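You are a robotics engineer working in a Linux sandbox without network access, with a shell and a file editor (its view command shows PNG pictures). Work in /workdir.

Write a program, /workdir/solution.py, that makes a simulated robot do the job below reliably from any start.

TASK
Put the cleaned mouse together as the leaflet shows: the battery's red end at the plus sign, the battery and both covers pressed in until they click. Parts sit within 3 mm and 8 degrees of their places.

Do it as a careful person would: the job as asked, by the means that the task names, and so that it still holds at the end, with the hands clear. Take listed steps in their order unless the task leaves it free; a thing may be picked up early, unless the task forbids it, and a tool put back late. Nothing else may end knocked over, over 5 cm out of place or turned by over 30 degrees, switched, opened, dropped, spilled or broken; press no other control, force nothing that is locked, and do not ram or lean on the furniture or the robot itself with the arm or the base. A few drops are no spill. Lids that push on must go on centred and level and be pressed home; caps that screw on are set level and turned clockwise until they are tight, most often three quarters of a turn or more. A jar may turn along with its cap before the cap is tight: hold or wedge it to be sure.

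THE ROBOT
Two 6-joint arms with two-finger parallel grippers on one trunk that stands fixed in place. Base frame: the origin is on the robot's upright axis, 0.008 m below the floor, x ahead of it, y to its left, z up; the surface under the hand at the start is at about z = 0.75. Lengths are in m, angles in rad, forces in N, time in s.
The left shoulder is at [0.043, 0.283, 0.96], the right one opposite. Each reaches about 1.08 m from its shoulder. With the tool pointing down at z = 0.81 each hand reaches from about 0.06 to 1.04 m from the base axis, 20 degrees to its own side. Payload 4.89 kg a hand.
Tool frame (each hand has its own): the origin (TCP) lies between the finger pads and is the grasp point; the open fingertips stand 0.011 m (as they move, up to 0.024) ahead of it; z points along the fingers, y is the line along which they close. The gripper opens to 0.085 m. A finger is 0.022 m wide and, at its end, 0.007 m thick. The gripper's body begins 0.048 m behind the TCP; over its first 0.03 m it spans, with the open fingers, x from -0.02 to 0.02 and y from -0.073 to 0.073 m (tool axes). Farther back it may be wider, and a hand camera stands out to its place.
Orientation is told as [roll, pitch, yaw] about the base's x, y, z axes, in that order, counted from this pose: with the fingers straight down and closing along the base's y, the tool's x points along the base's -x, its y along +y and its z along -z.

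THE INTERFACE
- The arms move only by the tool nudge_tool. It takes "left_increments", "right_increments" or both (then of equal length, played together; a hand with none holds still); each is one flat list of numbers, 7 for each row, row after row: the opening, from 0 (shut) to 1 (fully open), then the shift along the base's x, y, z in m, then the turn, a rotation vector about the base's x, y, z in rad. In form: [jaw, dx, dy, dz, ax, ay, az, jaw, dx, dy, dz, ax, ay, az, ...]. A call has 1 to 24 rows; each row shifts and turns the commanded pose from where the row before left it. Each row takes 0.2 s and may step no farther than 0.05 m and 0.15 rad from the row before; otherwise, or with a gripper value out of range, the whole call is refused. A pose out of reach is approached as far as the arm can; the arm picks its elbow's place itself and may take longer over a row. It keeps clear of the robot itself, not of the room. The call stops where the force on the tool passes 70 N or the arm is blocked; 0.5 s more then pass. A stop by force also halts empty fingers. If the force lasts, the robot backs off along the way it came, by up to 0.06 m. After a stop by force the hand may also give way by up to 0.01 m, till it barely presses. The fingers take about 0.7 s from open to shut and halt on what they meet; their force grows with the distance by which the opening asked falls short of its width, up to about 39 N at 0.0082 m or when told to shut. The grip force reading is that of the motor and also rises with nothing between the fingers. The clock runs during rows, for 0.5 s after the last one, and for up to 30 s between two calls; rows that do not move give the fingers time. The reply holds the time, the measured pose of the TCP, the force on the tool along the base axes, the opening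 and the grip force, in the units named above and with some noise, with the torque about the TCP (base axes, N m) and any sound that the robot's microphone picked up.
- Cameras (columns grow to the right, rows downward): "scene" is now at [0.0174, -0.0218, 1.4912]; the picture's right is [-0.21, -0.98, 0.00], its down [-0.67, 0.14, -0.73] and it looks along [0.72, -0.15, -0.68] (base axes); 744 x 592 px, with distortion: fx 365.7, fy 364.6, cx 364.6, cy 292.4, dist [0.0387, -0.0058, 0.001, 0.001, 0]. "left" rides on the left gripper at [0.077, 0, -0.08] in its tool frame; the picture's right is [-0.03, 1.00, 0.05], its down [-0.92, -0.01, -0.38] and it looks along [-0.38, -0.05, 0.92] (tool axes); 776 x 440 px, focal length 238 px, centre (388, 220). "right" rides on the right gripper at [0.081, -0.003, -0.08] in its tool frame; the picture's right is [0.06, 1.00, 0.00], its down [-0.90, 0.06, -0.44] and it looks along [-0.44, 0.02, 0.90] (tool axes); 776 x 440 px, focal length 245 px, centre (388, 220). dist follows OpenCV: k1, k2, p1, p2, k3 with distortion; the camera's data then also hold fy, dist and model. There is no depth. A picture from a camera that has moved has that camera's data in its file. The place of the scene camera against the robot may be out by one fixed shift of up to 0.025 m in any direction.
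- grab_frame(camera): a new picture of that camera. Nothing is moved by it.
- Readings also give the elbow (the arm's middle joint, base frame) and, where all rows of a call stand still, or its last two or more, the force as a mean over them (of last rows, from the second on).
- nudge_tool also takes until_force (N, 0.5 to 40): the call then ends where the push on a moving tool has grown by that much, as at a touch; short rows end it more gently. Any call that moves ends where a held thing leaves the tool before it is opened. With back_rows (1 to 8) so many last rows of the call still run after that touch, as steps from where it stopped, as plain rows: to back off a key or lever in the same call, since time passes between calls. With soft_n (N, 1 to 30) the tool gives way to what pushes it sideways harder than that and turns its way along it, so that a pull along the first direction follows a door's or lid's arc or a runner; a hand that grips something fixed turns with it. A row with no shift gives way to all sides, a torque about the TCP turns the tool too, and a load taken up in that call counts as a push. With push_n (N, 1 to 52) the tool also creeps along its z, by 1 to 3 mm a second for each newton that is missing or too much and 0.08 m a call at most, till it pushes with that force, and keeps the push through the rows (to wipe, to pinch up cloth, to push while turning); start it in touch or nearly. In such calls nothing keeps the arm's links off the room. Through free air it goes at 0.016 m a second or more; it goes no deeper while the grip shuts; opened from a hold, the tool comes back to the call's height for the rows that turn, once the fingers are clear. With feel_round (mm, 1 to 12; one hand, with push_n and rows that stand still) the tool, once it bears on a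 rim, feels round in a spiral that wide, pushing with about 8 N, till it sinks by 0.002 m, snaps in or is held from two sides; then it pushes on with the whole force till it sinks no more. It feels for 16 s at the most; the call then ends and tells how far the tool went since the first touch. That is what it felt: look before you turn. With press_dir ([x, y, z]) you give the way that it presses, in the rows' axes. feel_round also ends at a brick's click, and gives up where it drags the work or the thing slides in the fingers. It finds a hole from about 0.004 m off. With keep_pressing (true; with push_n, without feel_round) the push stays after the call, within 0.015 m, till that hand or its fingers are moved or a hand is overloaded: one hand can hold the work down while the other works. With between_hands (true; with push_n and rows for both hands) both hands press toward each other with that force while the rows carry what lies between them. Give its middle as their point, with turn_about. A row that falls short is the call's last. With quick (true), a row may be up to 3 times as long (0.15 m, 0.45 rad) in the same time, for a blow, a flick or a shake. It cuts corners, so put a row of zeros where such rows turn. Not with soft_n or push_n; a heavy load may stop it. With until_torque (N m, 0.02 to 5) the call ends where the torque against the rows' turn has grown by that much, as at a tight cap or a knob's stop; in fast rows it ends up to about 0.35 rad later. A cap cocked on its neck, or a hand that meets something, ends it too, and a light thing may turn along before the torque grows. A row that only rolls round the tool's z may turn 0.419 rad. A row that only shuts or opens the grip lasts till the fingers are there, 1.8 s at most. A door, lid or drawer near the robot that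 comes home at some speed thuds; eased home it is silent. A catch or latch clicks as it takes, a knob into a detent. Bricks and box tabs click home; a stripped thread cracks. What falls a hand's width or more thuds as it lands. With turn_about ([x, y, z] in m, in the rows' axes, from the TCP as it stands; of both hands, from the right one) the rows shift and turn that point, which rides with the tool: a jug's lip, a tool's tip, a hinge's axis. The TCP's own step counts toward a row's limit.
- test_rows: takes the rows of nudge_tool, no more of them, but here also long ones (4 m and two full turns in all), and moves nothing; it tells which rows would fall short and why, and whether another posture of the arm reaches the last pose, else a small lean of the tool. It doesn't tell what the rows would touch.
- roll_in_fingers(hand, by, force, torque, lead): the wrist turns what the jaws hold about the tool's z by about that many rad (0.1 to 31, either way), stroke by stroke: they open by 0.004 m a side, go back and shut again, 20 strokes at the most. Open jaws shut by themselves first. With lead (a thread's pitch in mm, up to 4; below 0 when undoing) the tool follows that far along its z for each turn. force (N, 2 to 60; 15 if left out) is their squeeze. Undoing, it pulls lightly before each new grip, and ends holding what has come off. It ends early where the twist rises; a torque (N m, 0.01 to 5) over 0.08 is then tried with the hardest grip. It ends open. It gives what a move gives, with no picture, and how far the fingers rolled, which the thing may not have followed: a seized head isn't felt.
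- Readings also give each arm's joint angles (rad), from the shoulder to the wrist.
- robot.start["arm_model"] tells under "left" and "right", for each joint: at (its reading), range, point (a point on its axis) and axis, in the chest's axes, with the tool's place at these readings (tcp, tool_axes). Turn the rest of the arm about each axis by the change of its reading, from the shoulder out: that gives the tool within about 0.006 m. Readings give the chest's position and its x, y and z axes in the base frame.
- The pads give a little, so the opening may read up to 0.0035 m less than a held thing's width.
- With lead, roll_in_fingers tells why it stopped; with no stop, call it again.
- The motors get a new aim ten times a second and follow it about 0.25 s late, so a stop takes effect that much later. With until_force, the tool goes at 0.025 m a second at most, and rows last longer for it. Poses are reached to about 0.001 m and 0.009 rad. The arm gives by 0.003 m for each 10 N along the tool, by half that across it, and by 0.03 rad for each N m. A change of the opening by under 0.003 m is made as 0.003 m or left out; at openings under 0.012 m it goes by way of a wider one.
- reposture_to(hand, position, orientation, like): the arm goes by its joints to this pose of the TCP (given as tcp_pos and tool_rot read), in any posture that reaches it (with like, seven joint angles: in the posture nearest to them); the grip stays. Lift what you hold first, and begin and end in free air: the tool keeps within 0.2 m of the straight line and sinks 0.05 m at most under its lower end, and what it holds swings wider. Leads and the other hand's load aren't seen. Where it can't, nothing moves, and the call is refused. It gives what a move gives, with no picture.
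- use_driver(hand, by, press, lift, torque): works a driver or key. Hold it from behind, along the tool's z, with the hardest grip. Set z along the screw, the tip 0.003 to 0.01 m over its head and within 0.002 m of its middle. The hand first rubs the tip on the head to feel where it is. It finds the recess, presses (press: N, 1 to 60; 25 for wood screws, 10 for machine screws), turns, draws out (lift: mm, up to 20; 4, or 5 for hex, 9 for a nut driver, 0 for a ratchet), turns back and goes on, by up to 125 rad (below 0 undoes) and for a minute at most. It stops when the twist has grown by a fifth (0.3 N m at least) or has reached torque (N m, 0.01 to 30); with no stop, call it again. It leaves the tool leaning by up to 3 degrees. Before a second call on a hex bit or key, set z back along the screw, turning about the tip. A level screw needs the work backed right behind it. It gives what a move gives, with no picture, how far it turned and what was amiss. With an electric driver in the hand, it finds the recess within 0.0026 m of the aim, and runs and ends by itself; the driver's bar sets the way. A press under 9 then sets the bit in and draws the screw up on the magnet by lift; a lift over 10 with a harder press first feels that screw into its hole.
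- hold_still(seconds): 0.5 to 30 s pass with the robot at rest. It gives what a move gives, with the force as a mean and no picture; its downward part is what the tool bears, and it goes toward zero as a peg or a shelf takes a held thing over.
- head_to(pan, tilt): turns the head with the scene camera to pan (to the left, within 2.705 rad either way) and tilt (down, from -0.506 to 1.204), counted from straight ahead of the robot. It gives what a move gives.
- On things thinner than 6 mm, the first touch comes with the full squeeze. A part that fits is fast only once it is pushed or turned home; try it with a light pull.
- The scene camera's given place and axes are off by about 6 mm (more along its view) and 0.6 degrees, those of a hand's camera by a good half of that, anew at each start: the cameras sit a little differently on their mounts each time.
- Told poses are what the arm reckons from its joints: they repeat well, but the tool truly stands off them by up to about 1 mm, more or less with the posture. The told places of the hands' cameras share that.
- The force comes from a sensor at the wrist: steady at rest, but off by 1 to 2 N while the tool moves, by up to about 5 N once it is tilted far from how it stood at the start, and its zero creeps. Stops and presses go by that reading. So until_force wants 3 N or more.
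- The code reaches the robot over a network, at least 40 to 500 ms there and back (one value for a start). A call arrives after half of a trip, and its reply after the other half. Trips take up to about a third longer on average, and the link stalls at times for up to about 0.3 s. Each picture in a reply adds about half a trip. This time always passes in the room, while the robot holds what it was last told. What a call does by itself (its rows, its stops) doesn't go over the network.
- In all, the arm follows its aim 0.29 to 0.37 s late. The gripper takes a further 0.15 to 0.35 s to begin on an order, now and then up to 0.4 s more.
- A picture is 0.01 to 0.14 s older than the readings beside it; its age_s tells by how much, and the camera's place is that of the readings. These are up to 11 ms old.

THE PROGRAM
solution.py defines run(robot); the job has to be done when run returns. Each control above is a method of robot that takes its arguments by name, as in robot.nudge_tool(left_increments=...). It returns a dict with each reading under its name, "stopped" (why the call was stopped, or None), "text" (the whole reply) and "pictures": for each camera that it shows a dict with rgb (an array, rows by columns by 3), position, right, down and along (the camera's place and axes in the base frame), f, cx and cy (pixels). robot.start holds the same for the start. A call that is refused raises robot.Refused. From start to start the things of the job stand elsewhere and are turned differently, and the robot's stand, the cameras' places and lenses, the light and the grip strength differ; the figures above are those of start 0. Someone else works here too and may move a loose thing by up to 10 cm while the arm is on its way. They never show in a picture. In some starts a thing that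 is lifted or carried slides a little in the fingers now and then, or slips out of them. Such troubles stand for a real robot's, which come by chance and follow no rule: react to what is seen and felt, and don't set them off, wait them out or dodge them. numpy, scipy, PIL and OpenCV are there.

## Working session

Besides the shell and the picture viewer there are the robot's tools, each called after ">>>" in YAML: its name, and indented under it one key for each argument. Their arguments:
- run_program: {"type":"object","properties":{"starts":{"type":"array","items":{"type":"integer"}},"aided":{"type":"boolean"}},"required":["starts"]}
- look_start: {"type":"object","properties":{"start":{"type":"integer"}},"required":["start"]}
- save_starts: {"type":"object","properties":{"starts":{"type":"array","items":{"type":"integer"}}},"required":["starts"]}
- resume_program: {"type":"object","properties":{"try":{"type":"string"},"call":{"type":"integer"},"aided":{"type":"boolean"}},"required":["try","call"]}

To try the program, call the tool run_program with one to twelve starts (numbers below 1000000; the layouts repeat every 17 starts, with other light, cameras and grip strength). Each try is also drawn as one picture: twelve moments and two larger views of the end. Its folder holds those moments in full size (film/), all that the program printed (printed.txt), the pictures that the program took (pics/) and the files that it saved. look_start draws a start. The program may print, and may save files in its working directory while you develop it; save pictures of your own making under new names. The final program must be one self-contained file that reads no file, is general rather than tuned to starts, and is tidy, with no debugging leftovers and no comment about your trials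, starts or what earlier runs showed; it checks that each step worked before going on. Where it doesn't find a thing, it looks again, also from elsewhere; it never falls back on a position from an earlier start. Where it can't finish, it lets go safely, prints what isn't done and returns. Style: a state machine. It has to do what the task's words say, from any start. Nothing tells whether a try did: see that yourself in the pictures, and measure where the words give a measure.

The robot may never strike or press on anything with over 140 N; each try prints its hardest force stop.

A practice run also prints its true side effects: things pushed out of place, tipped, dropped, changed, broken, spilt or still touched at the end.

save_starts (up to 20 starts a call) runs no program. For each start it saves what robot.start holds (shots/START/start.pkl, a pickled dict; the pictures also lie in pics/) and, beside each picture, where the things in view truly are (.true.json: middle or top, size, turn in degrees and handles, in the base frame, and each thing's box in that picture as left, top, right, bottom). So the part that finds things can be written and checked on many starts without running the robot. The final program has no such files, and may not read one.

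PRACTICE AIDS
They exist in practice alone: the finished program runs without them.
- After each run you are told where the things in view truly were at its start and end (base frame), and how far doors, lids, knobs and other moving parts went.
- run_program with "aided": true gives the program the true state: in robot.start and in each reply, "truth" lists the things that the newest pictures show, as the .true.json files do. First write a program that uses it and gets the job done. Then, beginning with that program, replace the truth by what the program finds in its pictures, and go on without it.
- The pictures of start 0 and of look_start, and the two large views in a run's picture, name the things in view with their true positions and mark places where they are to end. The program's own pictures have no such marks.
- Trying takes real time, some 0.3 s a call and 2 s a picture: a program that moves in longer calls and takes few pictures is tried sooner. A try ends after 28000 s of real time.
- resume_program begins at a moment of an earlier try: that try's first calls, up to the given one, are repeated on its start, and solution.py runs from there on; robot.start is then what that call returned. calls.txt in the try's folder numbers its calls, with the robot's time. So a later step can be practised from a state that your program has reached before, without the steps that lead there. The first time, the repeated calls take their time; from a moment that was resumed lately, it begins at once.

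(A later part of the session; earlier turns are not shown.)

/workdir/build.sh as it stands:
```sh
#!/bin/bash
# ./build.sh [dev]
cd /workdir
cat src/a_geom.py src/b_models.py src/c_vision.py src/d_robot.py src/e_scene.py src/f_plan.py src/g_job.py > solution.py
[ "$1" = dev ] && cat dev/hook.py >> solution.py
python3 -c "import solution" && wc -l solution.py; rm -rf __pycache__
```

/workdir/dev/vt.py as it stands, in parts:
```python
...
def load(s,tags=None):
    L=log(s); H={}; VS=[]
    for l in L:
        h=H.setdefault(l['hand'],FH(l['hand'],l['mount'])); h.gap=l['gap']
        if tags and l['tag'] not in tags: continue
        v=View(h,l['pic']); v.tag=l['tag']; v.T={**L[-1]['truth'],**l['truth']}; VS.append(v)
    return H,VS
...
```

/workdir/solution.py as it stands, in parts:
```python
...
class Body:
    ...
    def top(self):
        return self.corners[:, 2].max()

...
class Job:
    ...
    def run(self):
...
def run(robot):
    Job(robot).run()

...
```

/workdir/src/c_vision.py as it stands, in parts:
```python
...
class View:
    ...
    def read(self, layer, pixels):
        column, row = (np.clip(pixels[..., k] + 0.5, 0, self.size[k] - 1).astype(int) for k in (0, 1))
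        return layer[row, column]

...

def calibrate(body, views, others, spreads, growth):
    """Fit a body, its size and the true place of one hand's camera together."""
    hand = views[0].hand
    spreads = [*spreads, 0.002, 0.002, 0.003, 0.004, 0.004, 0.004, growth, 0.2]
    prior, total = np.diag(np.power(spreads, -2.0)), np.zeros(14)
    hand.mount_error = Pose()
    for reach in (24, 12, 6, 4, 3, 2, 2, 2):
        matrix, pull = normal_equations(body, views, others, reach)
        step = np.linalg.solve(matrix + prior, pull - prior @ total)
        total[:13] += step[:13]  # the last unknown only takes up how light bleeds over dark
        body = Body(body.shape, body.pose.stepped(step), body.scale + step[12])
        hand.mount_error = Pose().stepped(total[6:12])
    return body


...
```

>>> run_program:
  starts: [0,1,2,3,4,5,6,7,8,9,10,11]
  aided: true

```text
start 0: the program ran to its end; ended at 83 s after 44 calls; force stops 0; side effects: none; picture: runs/010_start0/film.png
truly, at the start (base frame, m): mouse base middle [0.816, -0.137, 0.757], turned 177.0 degrees; circuit board middle [0.758, 0.025, 0.76], turned -76.0 degrees; scroll wheel middle [0.942, -0.043, 0.76], turned -154.0 degrees; mouse receiver middle [0.761, -0.094, 0.76], turned -150.0 degrees; mouse battery middle [0.796, -0.054, 0.757], turned -36.0 degrees; button cover middle [0.856, -0.327, 0.763], turned -161.0 degrees; palm cover middle [0.675, -0.27, 0.763], turned 112.0 degrees; parts rest middle [0.814, 0.153, 0.757], turned -42.0 degrees
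truly, at the end (base frame, m): mouse base middle [0.816, -0.137, 0.757], turned 177.0 degrees; circuit board middle [0.758, 0.025, 0.76], turned -76.0 degrees; scroll wheel middle [0.942, -0.043, 0.76], turned -154.0 degrees; mouse receiver middle [0.761, -0.094, 0.76], turned -150.0 degrees; mouse battery middle [0.796, -0.054, 0.757], turned -36.0 degrees; button cover middle [0.856, -0.327, 0.763], turned -161.0 degrees; palm cover middle [0.675, -0.27, 0.763], turned 112.0 degrees; leaflet middle [1.127, -0.162, 0.873], turned -99.0 degrees

start 1: the program ran to its end; ended at 82 s after 43 calls; force stops 0; side effects: none; picture: runs/010_start1/film.png
truly, at the start (base frame, m): mouse base middle [0.876, 0.162, 0.742], turned 31.0 degrees; circuit board middle [0.735, 0.556, 0.745], turned 137.0 degrees; scroll wheel middle [0.644, 0.385, 0.745], turned 14.0 degrees; mouse receiver middle [0.954, 0.447, 0.745], turned -9.0 degrees; mouse battery middle [0.785, 0.288, 0.741], turned 68.0 degrees; button cover middle [0.845, -0.105, 0.748], turned 109.0 degrees; palm cover middle [0.731, -0.083, 0.748], turned 162.0 degrees; parts rest middle [0.759, 0.391, 0.742], turned 74.0 degrees
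truly, at the end (base frame, m): mouse base middle [0.876, 0.162, 0.742], turned 31.0 degrees; circuit board middle [0.735, 0.556, 0.745], turned 137.0 degrees; scroll wheel middle [0.644, 0.385, 0.745], turned 14.0 degrees; mouse battery middle [0.785, 0.288, 0.741], turned 68.0 degrees; button cover middle [0.845, -0.105, 0.748], turned 109.0 degrees; palm cover middle [0.731, -0.083, 0.748], turned 162.0 degrees; parts rest middle [0.759, 0.391, 0.742], turned 74.0 degrees; leaflet middle [1.101, 0.155, 0.863], turned -78.0 degrees

start 2: the program ran to its end; ended at 93 s after 44 calls; force stops 0; side effects: none; picture: runs/010_start2/film.png
truly, at the start (base frame, m): mouse base middle [0.859, -0.245, 0.752], turned -172.0 degrees; circuit board middle [0.933, 0.088, 0.756], turned 133.0 degrees; scroll wheel middle [0.88, -0.08, 0.756], turned -20.0 degrees; mouse receiver middle [0.745, -0.123, 0.755], turned -137.0 degrees; mouse battery middle [0.901, -0.152, 0.752], turned -57.0 degrees; button cover middle [0.923, -0.531, 0.759], turned -17.0 degrees; palm cover middle [0.757, -0.38, 0.759], turned -85.0 degrees; parts rest middle [0.831, 0.111, 0.753], turned -102.0 degrees
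truly, at the end (base frame, m): mouse base middle [0.859, -0.245, 0.752], turned -172.0 degrees; circuit board middle [0.933, 0.088, 0.756], turned 133.0 degrees; scroll wheel middle [0.88, -0.08, 0.756], turned -20.0 degrees; mouse receiver middle [0.745, -0.123, 0.755], turned -137.0 degrees; mouse battery middle [0.901, -0.152, 0.752], turned -57.0 degrees; button cover middle [0.923, -0.531, 0.759], turned -17.0 degrees; palm cover middle [0.757, -0.38, 0.759], turned -85.0 degrees; leaflet middle [1.059, -0.179, 0.873], turned -92.0 degrees

start 3: the program ran to its end; ended at 89 s after 43 calls; force stops 0; side effects: none; picture: runs/010_start3/film.png
truly, at the start (base frame, m): mouse base middle [0.74, 0.116, 0.745], turned 41.0 degrees; circuit board middle [0.743, 0.449, 0.763], turned -25.0 degrees; scroll wheel middle [0.859, 0.141, 0.749], turned -43.0 degrees; mouse receiver middle [0.894, 0.086, 0.748], turned -132.0 degrees; mouse battery middle [0.737, 0.307, 0.757], turned -123.0 degrees; button cover middle [0.774, -0.093, 0.752], turned -133.0 degrees; palm cover middle [0.982, -0.234, 0.752], turned 94.0 degrees; parts rest middle [0.748, 0.371, 0.746], turned -46.0 degrees
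truly, at the end (base frame, m): mouse base middle [0.74, 0.116, 0.745], turned 41.0 degrees; circuit board middle [0.743, 0.449, 0.763], turned -25.0 degrees; scroll wheel middle [0.859, 0.141, 0.749], turned -43.0 degrees; mouse receiver middle [0.894, 0.086, 0.748], turned -132.0 degrees; mouse battery middle [0.737, 0.307, 0.757], turned -123.0 degrees; button cover middle [0.774, -0.093, 0.752], turned -133.0 degrees; palm cover middle [0.982, -0.234, 0.752], turned 94.0 degrees; parts rest middle [0.748, 0.371, 0.746], turned -46.0 degrees

start 4: the program ran to its end; ended at 87 s after 45 calls; force stops 0; side effects: none; picture: runs/010_start4/film.png
truly, at the start (base frame, m): mouse base middle [0.9, -0.166, 0.742], turned 161.0 degrees; circuit board middle [0.745, 0.218, 0.746], turned -122.0 degrees; scroll wheel middle [0.699, -0.096, 0.746], turned 55.0 degrees; mouse receiver middle [0.865, 0.214, 0.745], turned -134.0 degrees; mouse battery middle [0.733, 0.017, 0.759], turned 35.0 degrees; button cover middle [0.934, -0.347, 0.749], turned 48.0 degrees; palm cover middle [0.669, -0.223, 0.749], turned -130.0 degrees; parts rest middle [0.751, 0.061, 0.743], turned -71.0 degrees
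truly, at the end (base frame, m): mouse base middle [0.9, -0.166, 0.742], turned 161.0 degrees; circuit board middle [0.745, 0.218, 0.746], turned -122.0 degrees; scroll wheel middle [0.699, -0.096, 0.746], turned 55.0 degrees; mouse receiver middle [0.865, 0.214, 0.745], turned -134.0 degrees; mouse battery middle [0.733, 0.017, 0.759], turned 35.0 degrees; button cover middle [0.934, -0.347, 0.749], turned 48.0 degrees; palm cover middle [0.669, -0.223, 0.749], turned -130.0 degrees; leaflet middle [1.151, -0.106, 0.873], turned -85.0 degrees

start 5: the program ran to its end; ended at 91 s after 45 calls; force stops 0; side effects: none; picture: runs/010_start5/film.png
truly, at the start (base frame, m): mouse base middle [0.675, -0.018, 0.746], turned -68.0 degrees; circuit board middle [0.897, 0.263, 0.75], turned 52.0 degrees; scroll wheel middle [0.805, -0.015, 0.75], turned -15.0 degrees; mouse receiver middle [0.711, 0.076, 0.749], turned -26.0 degrees; mouse battery middle [0.89, -0.043, 0.746], turned -120.0 degrees; button cover middle [0.808, -0.289, 0.752], turned 17.0 degrees; palm cover middle [0.752, -0.106, 0.753], turned 43.0 degrees; parts rest middle [0.796, 0.173, 0.747], turned -71.0 degrees
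truly, at the end (base frame, m): mouse base middle [0.675, -0.018, 0.746], turned -68.0 degrees; circuit board middle [0.897, 0.263, 0.75], turned 52.0 degrees; scroll wheel middle [0.805, -0.015, 0.75], turned -15.0 degrees; mouse receiver middle [0.711, 0.076, 0.749], turned -26.0 degrees; mouse battery middle [0.89, -0.043, 0.746], turned -120.0 degrees; button cover middle [0.808, -0.289, 0.752], turned 17.0 degrees; palm cover middle [0.712, -0.144, 0.753], turned 42.0 degrees; parts rest middle [0.796, 0.173, 0.747], turned -71.0 degrees; leaflet middle [1.082, 0.01, 0.883], turned -90.0 degrees

start 6: the program ran to its end; ended at 86 s after 43 calls; force stops 0; side effects: none; picture: runs/010_start6/film.png
truly, at the start (base frame, m): mouse base middle [0.891, 0.082, 0.743], turned 48.0 degrees; circuit board middle [0.819, 0.196, 0.746], turned 161.0 degrees; scroll wheel middle [0.755, 0.101, 0.747], turned 170.0 degrees; mouse battery middle [1.01, 0.331, 0.743], turned 137.0 degrees; button cover middle [0.869, -0.118, 0.749], turned -38.0 degrees; palm cover middle [0.95, -0.282, 0.75], turned 60.0 degrees
truly, at the end (base frame, m): mouse base middle [0.891, 0.082, 0.743], turned 48.0 degrees; circuit board middle [0.819, 0.196, 0.746], turned 161.0 degrees; scroll wheel middle [0.755, 0.101, 0.747], turned 170.0 degrees; mouse receiver middle [1.038, 0.298, 0.746], turned -65.0 degrees; mouse battery middle [1.01, 0.331, 0.743], turned 137.0 degrees; button cover middle [0.869, -0.118, 0.749], turned -38.0 degrees; palm cover middle [0.95, -0.282, 0.75], turned 60.0 degrees; parts rest middle [0.911, 0.295, 0.744], turned -92.0 degrees

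start 7: the program ran to its end; ended at 88 s after 45 calls; force stops 0; side effects: none; picture: runs/010_start7/film.png
truly, at the start (base frame, m): mouse base middle [0.746, -0.079, 0.747], turned 147.0 degrees; circuit board middle [0.693, 0.216, 0.768], turned 109.0 degrees; scroll wheel middle [0.77, 0.028, 0.751], turned -67.0 degrees; mouse receiver middle [0.743, 0.094, 0.75], turned 167.0 degrees; mouse battery middle [0.916, 0.114, 0.747], turned -24.0 degrees; button cover middle [0.908, -0.309, 0.754], turned 57.0 degrees; palm cover middle [0.818, -0.205, 0.754], turned -90.0 degrees; parts rest middle [0.656, 0.252, 0.748], turned -98.0 degrees
truly, at the end (base frame, m): mouse base middle [0.746, -0.079, 0.747], turned 147.0 degrees; circuit board middle [0.693, 0.216, 0.768], turned 109.0 degrees; scroll wheel middle [0.77, 0.028, 0.751], turned -67.0 degrees; mouse receiver middle [0.743, 0.094, 0.75], turned 167.0 degrees; mouse battery middle [0.916, 0.114, 0.747], turned -24.0 degrees; button cover middle [0.908, -0.309, 0.754], turned 57.0 degrees; palm cover middle [0.818, -0.205, 0.754], turned -90.0 degrees; parts rest middle [0.656, 0.252, 0.748], turned -98.0 degrees

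start 8: the program ran to its end; ended at 97 s after 45 calls; force stops 0; side effects: none; picture: runs/010_start8/film.png
truly, at the start (base frame, m): mouse base middle [0.758, -0.169, 0.745], turned -173.0 degrees; circuit board middle [0.934, 0.124, 0.764], turned -160.0 degrees; scroll wheel middle [0.701, 0.137, 0.749], turned 59.0 degrees; mouse receiver middle [0.771, -0.036, 0.748], turned -25.0 degrees; mouse battery middle [0.904, -0.08, 0.745], turned -161.0 degrees; button cover middle [0.814, -0.501, 0.751], turned 57.0 degrees; palm cover middle [0.861, -0.281, 0.752], turned -137.0 degrees
truly, at the end (base frame, m): mouse base middle [0.758, -0.169, 0.745], turned -173.0 degrees; circuit board middle [0.934, 0.124, 0.764], turned -160.0 degrees; scroll wheel middle [0.701, 0.137, 0.749], turned 59.0 degrees; mouse receiver middle [0.771, -0.036, 0.748], turned -25.0 degrees; mouse battery middle [0.904, -0.08, 0.745], turned -161.0 degrees; button cover middle [0.814, -0.501, 0.751], turned 57.0 degrees; palm cover middle [0.861, -0.281, 0.752], turned -137.0 degrees

start 9: the program ran to its end; ended at 90 s after 43 calls; force stops 0; side effects: none; picture: runs/010_start9/film.png
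truly, at the start (base frame, m): mouse base middle [0.775, 0.183, 0.756], turned -97.0 degrees; circuit board middle [0.569, 0.319, 0.758], turned -106.0 degrees; scroll wheel middle [0.877, 0.171, 0.759], turned -117.0 degrees; mouse receiver middle [0.908, 0.254, 0.759], turned -136.0 degrees; mouse battery middle [0.779, 0.259, 0.762], turned -104.0 degrees; button cover middle [0.904, -0.099, 0.762], turned -121.0 degrees; palm cover middle [0.793, -0.085, 0.762], turned -83.0 degrees; parts rest middle [0.676, 0.415, 0.756], turned -137.0 degrees
truly, at the end (base frame, m): mouse base middle [0.775, 0.183, 0.756], turned -97.0 degrees; circuit board middle [0.569, 0.319, 0.758], turned -106.0 degrees; scroll wheel middle [0.877, 0.171, 0.759], turned -117.0 degrees; mouse receiver middle [0.908, 0.254, 0.759], turned -136.0 degrees; mouse battery middle [0.779, 0.259, 0.762], turned -104.0 degrees; button cover middle [0.904, -0.099, 0.762], turned -121.0 degrees; palm cover middle [0.793, -0.085, 0.762], turned -83.0 degrees; parts rest middle [0.676, 0.415, 0.756], turned -137.0 degrees; leaflet middle [1.051, 0.329, 0.882], turned -81.0 degrees

start 10: the program ran to its end; ended at 83 s after 43 calls; force stops 0; side effects: none; picture: runs/010_start10/film.png
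truly, at the start (base frame, m): mouse base middle [0.878, 0.016, 0.748], turned -40.0 degrees; circuit board middle [0.708, 0.196, 0.751], turned 176.0 degrees; scroll wheel middle [0.809, -0.128, 0.751], turned -63.0 degrees; mouse receiver middle [0.725, -0.087, 0.751], turned 142.0 degrees; mouse battery middle [0.845, 0.059, 0.76], turned 150.0 degrees; button cover middle [0.621, -0.228, 0.754], turned 132.0 degrees; palm cover middle [0.815, -0.349, 0.754], turned 174.0 degrees; parts rest middle [0.841, 0.208, 0.748], turned -71.0 degrees
truly, at the end (base frame, m): mouse base middle [0.878, 0.016, 0.748], turned -40.0 degrees; circuit board middle [0.708, 0.196, 0.751], turned 176.0 degrees; scroll wheel middle [0.809, -0.128, 0.751], turned -63.0 degrees; mouse receiver middle [0.725, -0.087, 0.751], turned 142.0 degrees; mouse battery middle [0.845, 0.059, 0.76], turned 150.0 degrees; button cover middle [0.621, -0.228, 0.754], turned 132.0 degrees; palm cover middle [0.815, -0.349, 0.754], turned 174.0 degrees; parts rest middle [0.841, 0.208, 0.748], turned -71.0 degrees; leaflet middle [1.128, -0.086, 0.877], turned -90.0 degrees

start 11: the program ran to its end; ended at 96 s after 44 calls; force stops 0; side effects: none; picture: runs/010_start11/film.png
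truly, at the start (base frame, m): mouse base middle [0.841, 0.262, 0.752], turned 157.0 degrees; circuit board middle [0.657, 0.258, 0.756], turned 69.0 degrees; scroll wheel middle [0.642, 0.317, 0.756], turned 86.0 degrees; mouse receiver middle [0.757, 0.613, 0.755], turned -133.0 degrees; mouse battery middle [0.85, 0.425, 0.752], turned -92.0 degrees; button cover middle [0.787, 0.152, 0.759], turned 36.0 degrees; palm cover middle [0.809, -0.008, 0.759], turned 77.0 degrees; parts rest middle [0.701, 0.465, 0.753], turned -131.0 degrees
truly, at the end (base frame, m): mouse base middle [0.841, 0.262, 0.752], turned 157.0 degrees; circuit board middle [0.657, 0.258, 0.756], turned 69.0 degrees; scroll wheel middle [0.642, 0.317, 0.756], turned 86.0 degrees; mouse receiver middle [0.757, 0.613, 0.755], turned -133.0 degrees; mouse battery middle [0.85, 0.425, 0.752], turned -92.0 degrees; button cover middle [0.787, 0.152, 0.759], turned 36.0 degrees; palm cover middle [0.809, -0.008, 0.759], turned 77.0 degrees; parts rest middle [0.701, 0.465, 0.753], turned -131.0 degrees; leaflet middle [1.077, 0.287, 0.874], turned -70.0 degrees
```

```bash
cd /workdir; grep -v '^ *$' runs/010_start0/printed.txt | tail -3 | cut -c1-200; sed -i 's/^def calibrate(body, views/def fit_camera(body, views/' src/c_vision.py
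cat > dev/lint.py <<'EOF'
import ast,sys,builtins,symtable,re
src=open(sys.argv[1]).read(); top=symtable.symtable(src,'s','exec')
G={s.get_name() for s in top.get_symbols() if s.is_assigned() or s.is_imported() or s.is_namespace()}
used=set()
def walk(t):
    for s in t.get_symbols():
        n=s.get_name()
        if s.is_referenced() and (s.is_global() or t is top):
            used.add(n)
            if n not in G and not hasattr(builtins,n): print('UNDEFINED',n,'in',t.get_name())
        if t.get_type()=='function' and s.is_local() and not s.is_referenced() and n not in('_','self','.0') and not any(n in names(c) for c in t.get_children()) and len(sys.argv)>2: print('unused local',n,'in',t.get_name())
    for c in t.get_children(): walk(c)
def names(t): return set(t.get_identifiers()).union(*[names(c) for c in t.get_children()])
walk(top)
if len(sys.argv)>2:
    print('unused globals',G-used-{'run'})
    tree=ast.parse(src); loads={n.attr for n in ast.walk(tree) if isinstance(n,ast.Attribute) and isinstance(n.ctx,ast.Load)}
    print('unused attrs',{n.attr for n in ast.walk(tree) if isinstance(n,ast.Attribute) and isinstance(n.ctx,ast.Store)}-loads)
    print('unused methods',{f.name for c in ast.walk(tree) if isinstance(c,ast.ClassDef) for f in c.body if isinstance(f,ast.FunctionDef) and not f.name.startswith('__')}-loads)
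    print('long lines',[i+1 for i,l in enumerate(src.split('\n')) if len(l)>120])
EOF
echo 'python3 dev/lint.py solution.py' >> build.sh
cat > dev/replay.py <<'EOF'
import sys,pickle,glob,cv2,numpy as np
class End(BaseException): pass
class Replay:
    class Refused(Exception): pass
    def __init__(s,d,stop=None):
        s.start,s.L=pickle.load(open(d+'/log.pkl','rb')); s.i=0; s.stop=stop or len(s.L)
        s.F=sorted((f for f in glob.glob(d+'/pics/*.png') if '/000_' not in f),key=lambda f:int(f.split('/')[-1].split('_')[0]))
    def __getattr__(s,name):
        def call(**kw):
            if s.i>=s.stop: raise End('end of log')
            n,k,r=s.L[s.i]
            if n!=name:
                if name=='nudge_tool': return s.last
                while n!=name: s.last=r; s.i+=1; n,k,r=s.L[s.i]
            s.i+=1
            if r is None: raise s.Refused()
            if n=='grab_frame':
                for p in r['pictures'].values(): p['rgb']=cv2.imread(s.F.pop(0))[...,::-1].copy()
            else: s.last=r
            return r
        return call
if __name__=='__main__':
    exec(open(sys.argv[2] if len(sys.argv)>2 else '/workdir/solution.py').read())
    try: run(Replay(sys.argv[1]))
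    except End as e: print(e)
EOF
./build.sh dev; export OMP_NUM_THREADS=1 OPENBLAS_NUM_THREADS=1; seq 0 11 | xargs -P2 -I{} sh -c 'python3 dev/replay.py runs/010_start{} > /tmp/r{} 2>&1'; for i in $(seq 0 11); do echo "== $i"; grep -E "mount|plan|Error|none|sup 0\.[0-4]" /tmp/r$i | cut -c1-170; done
```

```text
    body = fit_camera(body, views, others, spreads, 1e-6 if scene.measured else 0.03)
           ^^^^^^^^^^
NameError: name 'fit_camera' is not defined
1787 solution.py
UNDEFINED self in top
== 0
    mount [ 0.8  0.7  6.8 -2.5 -0.6  4. ] scale 0.9440 table 0.7498 err [-0.4 -0.1 -0.4] yaw 0 (true tilt 0)
    plan circuit board right cost 0.2 SEAT w 17.4 open 37.4 tilt 1/0 tip [ 3.8  0.  10.9] goal [ 787. -136.  753.] 0.1s
== 1
    mount [ 0.7 -1.9 -2.6  5.5  1.3  2.3] scale 1.0087 table 0.7342 err [-0.1 -0.3 -0.4] yaw 0 (true tilt 0)
    plan circuit board left cost 0.2 SEAT w 18.6 open 38.6 tilt 1/0 tip [ 4.1  0.  11.6] goal [902. 177. 737.] 0.1s
== 2
    mount [-1.3 -1.3  1.7  2.1 -6.6 -2.6] scale 1.0075 table 0.7460 err [-0.4  0.1  1.3] yaw 1 (true tilt 0)
    plan circuit board right cost 6.5 SEAT w 9.1 open 29.1 tilt 29/30 tip [ 4.1 -2.8 12.3] goal [ 829. -249.  749.] 0.2s
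== 3
    mount [ 2.8 -2.  -5.3 -2.   2.6  1.6] scale 1.0703 table 0.7376 err [ 0.3 -0.5  0.4] yaw -1 (true tilt 0)
    plan circuit board left cost 2.3 SEAT w 19.7 open 39.7 tilt 42/0 tip [ 4.3  0.  12.3] goal [765. 136. 741.] 0.1s
== 4
    mount [ 2.7  1.2  5.3  2.5  2.  -3.9] scale 1.0639 table 0.7337 err [-0.4  0.9 -0.6] yaw 0 (true tilt 0)
    plan base right cost 5.1 REST w 62.0 open 82.0 tilt 0/0 tip [0.  0.  2.1] goal [ 805. -150.  734.] 0.1s
== 5
    mount [ 3.6  1.6  0.8  1.2 -6.1 -2. ] scale 0.9303 table 0.7398 err [0.2 0.1 0.5] yaw 0 (true tilt 0)
    plan circuit board left cost 0.2 SEAT w 17.1 open 37.1 tilt 1/0 tip [ 3.8  0.  10.7] goal [686. -44. 743.] 0.1s
== 6
    mount [ 2.5 -0.1 -2.8 -0.4  2.9 -2.1] scale 0.9944 table 0.7358 err [-0.3 -0.3  0. ] yaw 0 (true tilt 0)
    find parts rest [916. 295. 743.] tilt 0 n 4 sup 0.32 err [ 4.6  0.2 -1.3] yaw 0 (true tilt 0) 0.3s
    plan base left cost 5.8 REST w 58.0 open 78.0 tilt 0/0 tip [0. 0. 2.] goal [835.  75. 736.] 0.1s
== 7
    mount [ 0.3 -0.2 -0.7 -3.3  3.5 -0. ] scale 1.0828 table 0.7400 err [0.5 0.2 0.9] yaw -0 (true tilt 0)
    find scroll wheel [771.  28. 749.] tilt 3 n 4 sup 0.38 err [ 0.8  0.5 -2.3] yaw -1 (true tilt 0) 0.5s
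    plan circuit board right cost 0.9 SEAT w 19.9 open 39.9 tilt 3/0 tip [ 4.4  0.  12.5] goal [719. -61. 743.] 0.1s
== 8
    mount [ 0.4 -2.1 -1.2  3.1  4.   1.1] scale 0.9655 table 0.7376 err [ 0.   0.7 -0.3] yaw 0 (true tilt 0)
    plan circuit board left cost 2.1 SEAT w 17.8 open 37.8 tilt 5/7 tip [ 3.2  0.  11.1] goal [ 729. -172.  741.] 0.1s
== 9
    mount [-1.5  5.  -0.5  1.7 -3.8 -0. ] scale 1.0053 table 0.7480 err [ 0.  -0.4 -0.6] yaw 0 (true tilt 0)
    find button cover [915. -97. 752.] tilt 156 n 4 sup 0.45 err [11.3  2.1 -9.7] yaw 106 (true tilt 0) 1.8s
    plan battery left cost 6.0 REST w 14.1 open 34.1 tilt 17/0 tip [ 0.  0. -4.] goal [775. 330. 755.] 0.7s
== 10
    find base [876.  14. 752.] tilt 0 n 4 sup 0.47 err [-1.7 -2.   3.8] yaw 0 (true tilt 0) 4.1s
    mount [ 0.2 -0.8  2.6 -4.1  3.8  6. ] scale 1.0059 table 0.7404 err [ 0.4  0.2 -0.2] yaw 0 (true tilt 0)
    plan battery left cost 5.1 REST w 14.1 open 34.1 tilt 1/0 tip [ 0.  0. -4.] goal [745.  75. 747.] 0.7s
== 11
    mount [-1.5  2.5  8.1 -2.5 -0.3  2. ] scale 1.0368 table 0.7447 err [ 0.2 -0.3  0.3] yaw 0 (true tilt 0)
    find receiver [837. 422. 755.] tilt 147 n 4 sup 0.36 err [  80.1 -190.6    0.4] yaw 54 (true tilt 0) 1.2s
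    plan circuit board left cost 0.2 SEAT w 19.1 open 39.1 tilt 0/0 tip [ 4.2  0.  11.9] goal [812. 274. 748.] 0.1s
```

```bash
cd /workdir; sed -i "s/if n not in G and not hasattr(builtins,n)/if n not in G and n!='self' and not hasattr(builtins,n)/" dev/lint.py
```

```text
(no output)
```

>>> run_program:
  starts: [0,1,2,3,4,9]
  aided: true

```text
start 0: the program ran to its end; ended at 127 s after 60 calls; force stops 0; side effects: wm board is still touched; picture: runs/011_start0/film.png
truly, at the start (base frame, m): mouse base middle [0.816, -0.137, 0.757], turned 177.0 degrees; circuit board middle [0.758, 0.025, 0.76], turned -76.0 degrees; scroll wheel middle [0.942, -0.043, 0.76], turned -154.0 degrees; mouse receiver middle [0.761, -0.094, 0.76], turned -150.0 degrees; mouse battery middle [0.796, -0.054, 0.757], turned -36.0 degrees; button cover middle [0.856, -0.327, 0.763], turned -161.0 degrees; palm cover middle [0.675, -0.27, 0.763], turned 112.0 degrees; parts rest middle [0.814, 0.153, 0.757], turned -42.0 degrees
truly, at the end (base frame, m): mouse base middle [0.816, -0.137, 0.757], turned 177.0 degrees; circuit board middle [0.758, 0.025, 0.785], turned -76.0 degrees; scroll wheel middle [0.942, -0.043, 0.76], turned -154.0 degrees; mouse receiver middle [0.761, -0.094, 0.76], turned -150.0 degrees; mouse battery middle [0.796, -0.054, 0.757], turned -36.0 degrees; parts rest middle [0.814, 0.153, 0.757], turned -42.0 degrees; leaflet middle [1.127, -0.162, 0.873], turned -99.0 degrees

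start 1: the program ran to its end; ended at 110 s after 56 calls; force stops 0; side effects: wm board is still touched; picture: runs/011_start1/film.png
truly, at the start (base frame, m): mouse base middle [0.876, 0.162, 0.742], turned 31.0 degrees; circuit board middle [0.735, 0.556, 0.745], turned 137.0 degrees; scroll wheel middle [0.644, 0.385, 0.745], turned 14.0 degrees; mouse receiver middle [0.954, 0.447, 0.745], turned -9.0 degrees; mouse battery middle [0.785, 0.288, 0.741], turned 68.0 degrees; button cover middle [0.845, -0.105, 0.748], turned 109.0 degrees; palm cover middle [0.731, -0.083, 0.748], turned 162.0 degrees; parts rest middle [0.759, 0.391, 0.742], turned 74.0 degrees
truly, at the end (base frame, m): mouse base middle [0.876, 0.162, 0.742], turned 31.0 degrees; circuit board middle [0.735, 0.556, 0.77], turned 137.0 degrees; scroll wheel middle [0.644, 0.385, 0.745], turned 14.0 degrees; mouse battery middle [0.785, 0.288, 0.741], turned 68.0 degrees; button cover middle [0.845, -0.105, 0.748], turned 109.0 degrees; palm cover middle [0.731, -0.083, 0.748], turned 162.0 degrees; parts rest middle [0.759, 0.391, 0.742], turned 74.0 degrees

start 2: the program ran to its end; ended at 145 s after 60 calls; force stops 0; side effects: wm board is still touched; picture: runs/011_start2/film.png
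truly, at the start (base frame, m): mouse base middle [0.859, -0.245, 0.752], turned -172.0 degrees; circuit board middle [0.933, 0.088, 0.756], turned 133.0 degrees; scroll wheel middle [0.88, -0.08, 0.756], turned -20.0 degrees; mouse receiver middle [0.745, -0.123, 0.755], turned -137.0 degrees; mouse battery middle [0.901, -0.152, 0.752], turned -57.0 degrees; button cover middle [0.923, -0.531, 0.759], turned -17.0 degrees; palm cover middle [0.757, -0.38, 0.759], turned -85.0 degrees; parts rest middle [0.831, 0.111, 0.753], turned -102.0 degrees
truly, at the end (base frame, m): mouse base middle [0.859, -0.245, 0.752], turned -172.0 degrees; circuit board middle [0.931, 0.089, 0.781], turned 133.0 degrees; scroll wheel middle [0.88, -0.08, 0.756], turned -20.0 degrees; mouse battery middle [0.901, -0.152, 0.752], turned -57.0 degrees; button cover middle [0.923, -0.531, 0.759], turned -17.0 degrees; parts rest middle [0.831, 0.111, 0.753], turned -102.0 degrees; leaflet middle [1.059, -0.179, 0.873], turned -92.0 degrees

start 3: the program ran to its end; ended at 149 s after 71 calls; force stops 0; side effects: wm board is still touched; picture: runs/011_start3/film.png
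truly, at the start (base frame, m): mouse base middle [0.74, 0.116, 0.745], turned 41.0 degrees; circuit board middle [0.743, 0.449, 0.763], turned -25.0 degrees; scroll wheel middle [0.859, 0.141, 0.749], turned -43.0 degrees; mouse receiver middle [0.894, 0.086, 0.748], turned -132.0 degrees; mouse battery middle [0.737, 0.307, 0.757], turned -123.0 degrees; button cover middle [0.774, -0.093, 0.752], turned -133.0 degrees; palm cover middle [0.982, -0.234, 0.752], turned 94.0 degrees; parts rest middle [0.748, 0.371, 0.746], turned -46.0 degrees
truly, at the end (base frame, m): mouse base middle [0.74, 0.116, 0.745], turned 41.0 degrees; circuit board middle [0.834, 0.466, 0.774], turned -23.0 degrees; scroll wheel middle [0.859, 0.141, 0.749], turned -43.0 degrees; mouse receiver middle [0.894, 0.086, 0.748], turned -132.0 degrees; mouse battery middle [0.737, 0.307, 0.757], turned -123.0 degrees; button cover middle [0.774, -0.093, 0.752], turned -133.0 degrees; palm cover middle [0.982, -0.234, 0.752], turned 94.0 degrees; parts rest middle [0.748, 0.371, 0.746], turned -46.0 degrees; leaflet middle [1.16, 0.179, 0.875], turned -70.0 degrees

start 4: the program ran to its end; ended at 121 s after 58 calls; force stops 0; side effects: wm base is still touched; picture: runs/011_start4/film.png
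truly, at the start (base frame, m): mouse base middle [0.9, -0.166, 0.742], turned 161.0 degrees; circuit board middle [0.745, 0.218, 0.746], turned -122.0 degrees; scroll wheel middle [0.699, -0.096, 0.746], turned 55.0 degrees; mouse receiver middle [0.865, 0.214, 0.745], turned -134.0 degrees; mouse battery middle [0.733, 0.017, 0.759], turned 35.0 degrees; button cover middle [0.934, -0.347, 0.749], turned 48.0 degrees; palm cover middle [0.669, -0.223, 0.749], turned -130.0 degrees; parts rest middle [0.751, 0.061, 0.743], turned -71.0 degrees
truly, at the end (base frame, m): mouse base middle [0.899, -0.166, 0.767], turned 161.0 degrees; circuit board middle [0.745, 0.218, 0.746], turned -122.0 degrees; scroll wheel middle [0.699, -0.096, 0.746], turned 55.0 degrees; mouse receiver middle [0.865, 0.214, 0.745], turned -134.0 degrees; mouse battery middle [0.733, 0.017, 0.759], turned 35.0 degrees; button cover middle [0.934, -0.347, 0.749], turned 48.0 degrees; palm cover middle [0.669, -0.223, 0.749], turned -130.0 degrees; leaflet middle [1.151, -0.106, 0.873], turned -85.0 degrees; parts rest middle [0.751, 0.061, 0.743], turned -71.0 degrees

start 9: the program ran to its end; ended at 128 s after 57 calls; force stops 0; side effects: wm cell is still touched; picture: runs/011_start9/film.png
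truly, at the start (base frame, m): mouse base middle [0.775, 0.183, 0.756], turned -97.0 degrees; circuit board middle [0.569, 0.319, 0.758], turned -106.0 degrees; scroll wheel middle [0.877, 0.171, 0.759], turned -117.0 degrees; mouse receiver middle [0.908, 0.254, 0.759], turned -136.0 degrees; mouse battery middle [0.779, 0.259, 0.762], turned -104.0 degrees; button cover middle [0.904, -0.099, 0.762], turned -121.0 degrees; palm cover middle [0.793, -0.085, 0.762], turned -83.0 degrees; parts rest middle [0.676, 0.415, 0.756], turned -137.0 degrees
truly, at the end (base frame, m): mouse base middle [0.775, 0.183, 0.756], turned -97.0 degrees; circuit board middle [0.569, 0.319, 0.758], turned -106.0 degrees; scroll wheel middle [0.877, 0.171, 0.759], turned -117.0 degrees; mouse receiver middle [0.908, 0.254, 0.759], turned -136.0 degrees; mouse battery middle [0.779, 0.261, 0.788], turned -104.0 degrees; button cover middle [0.904, -0.099, 0.762], turned -121.0 degrees; palm cover middle [0.793, -0.085, 0.762], turned -83.0 degrees; parts rest middle [0.676, 0.415, 0.756], turned -137.0 degrees; leaflet middle [1.051, 0.329, 0.882], turned -81.0 degrees
```

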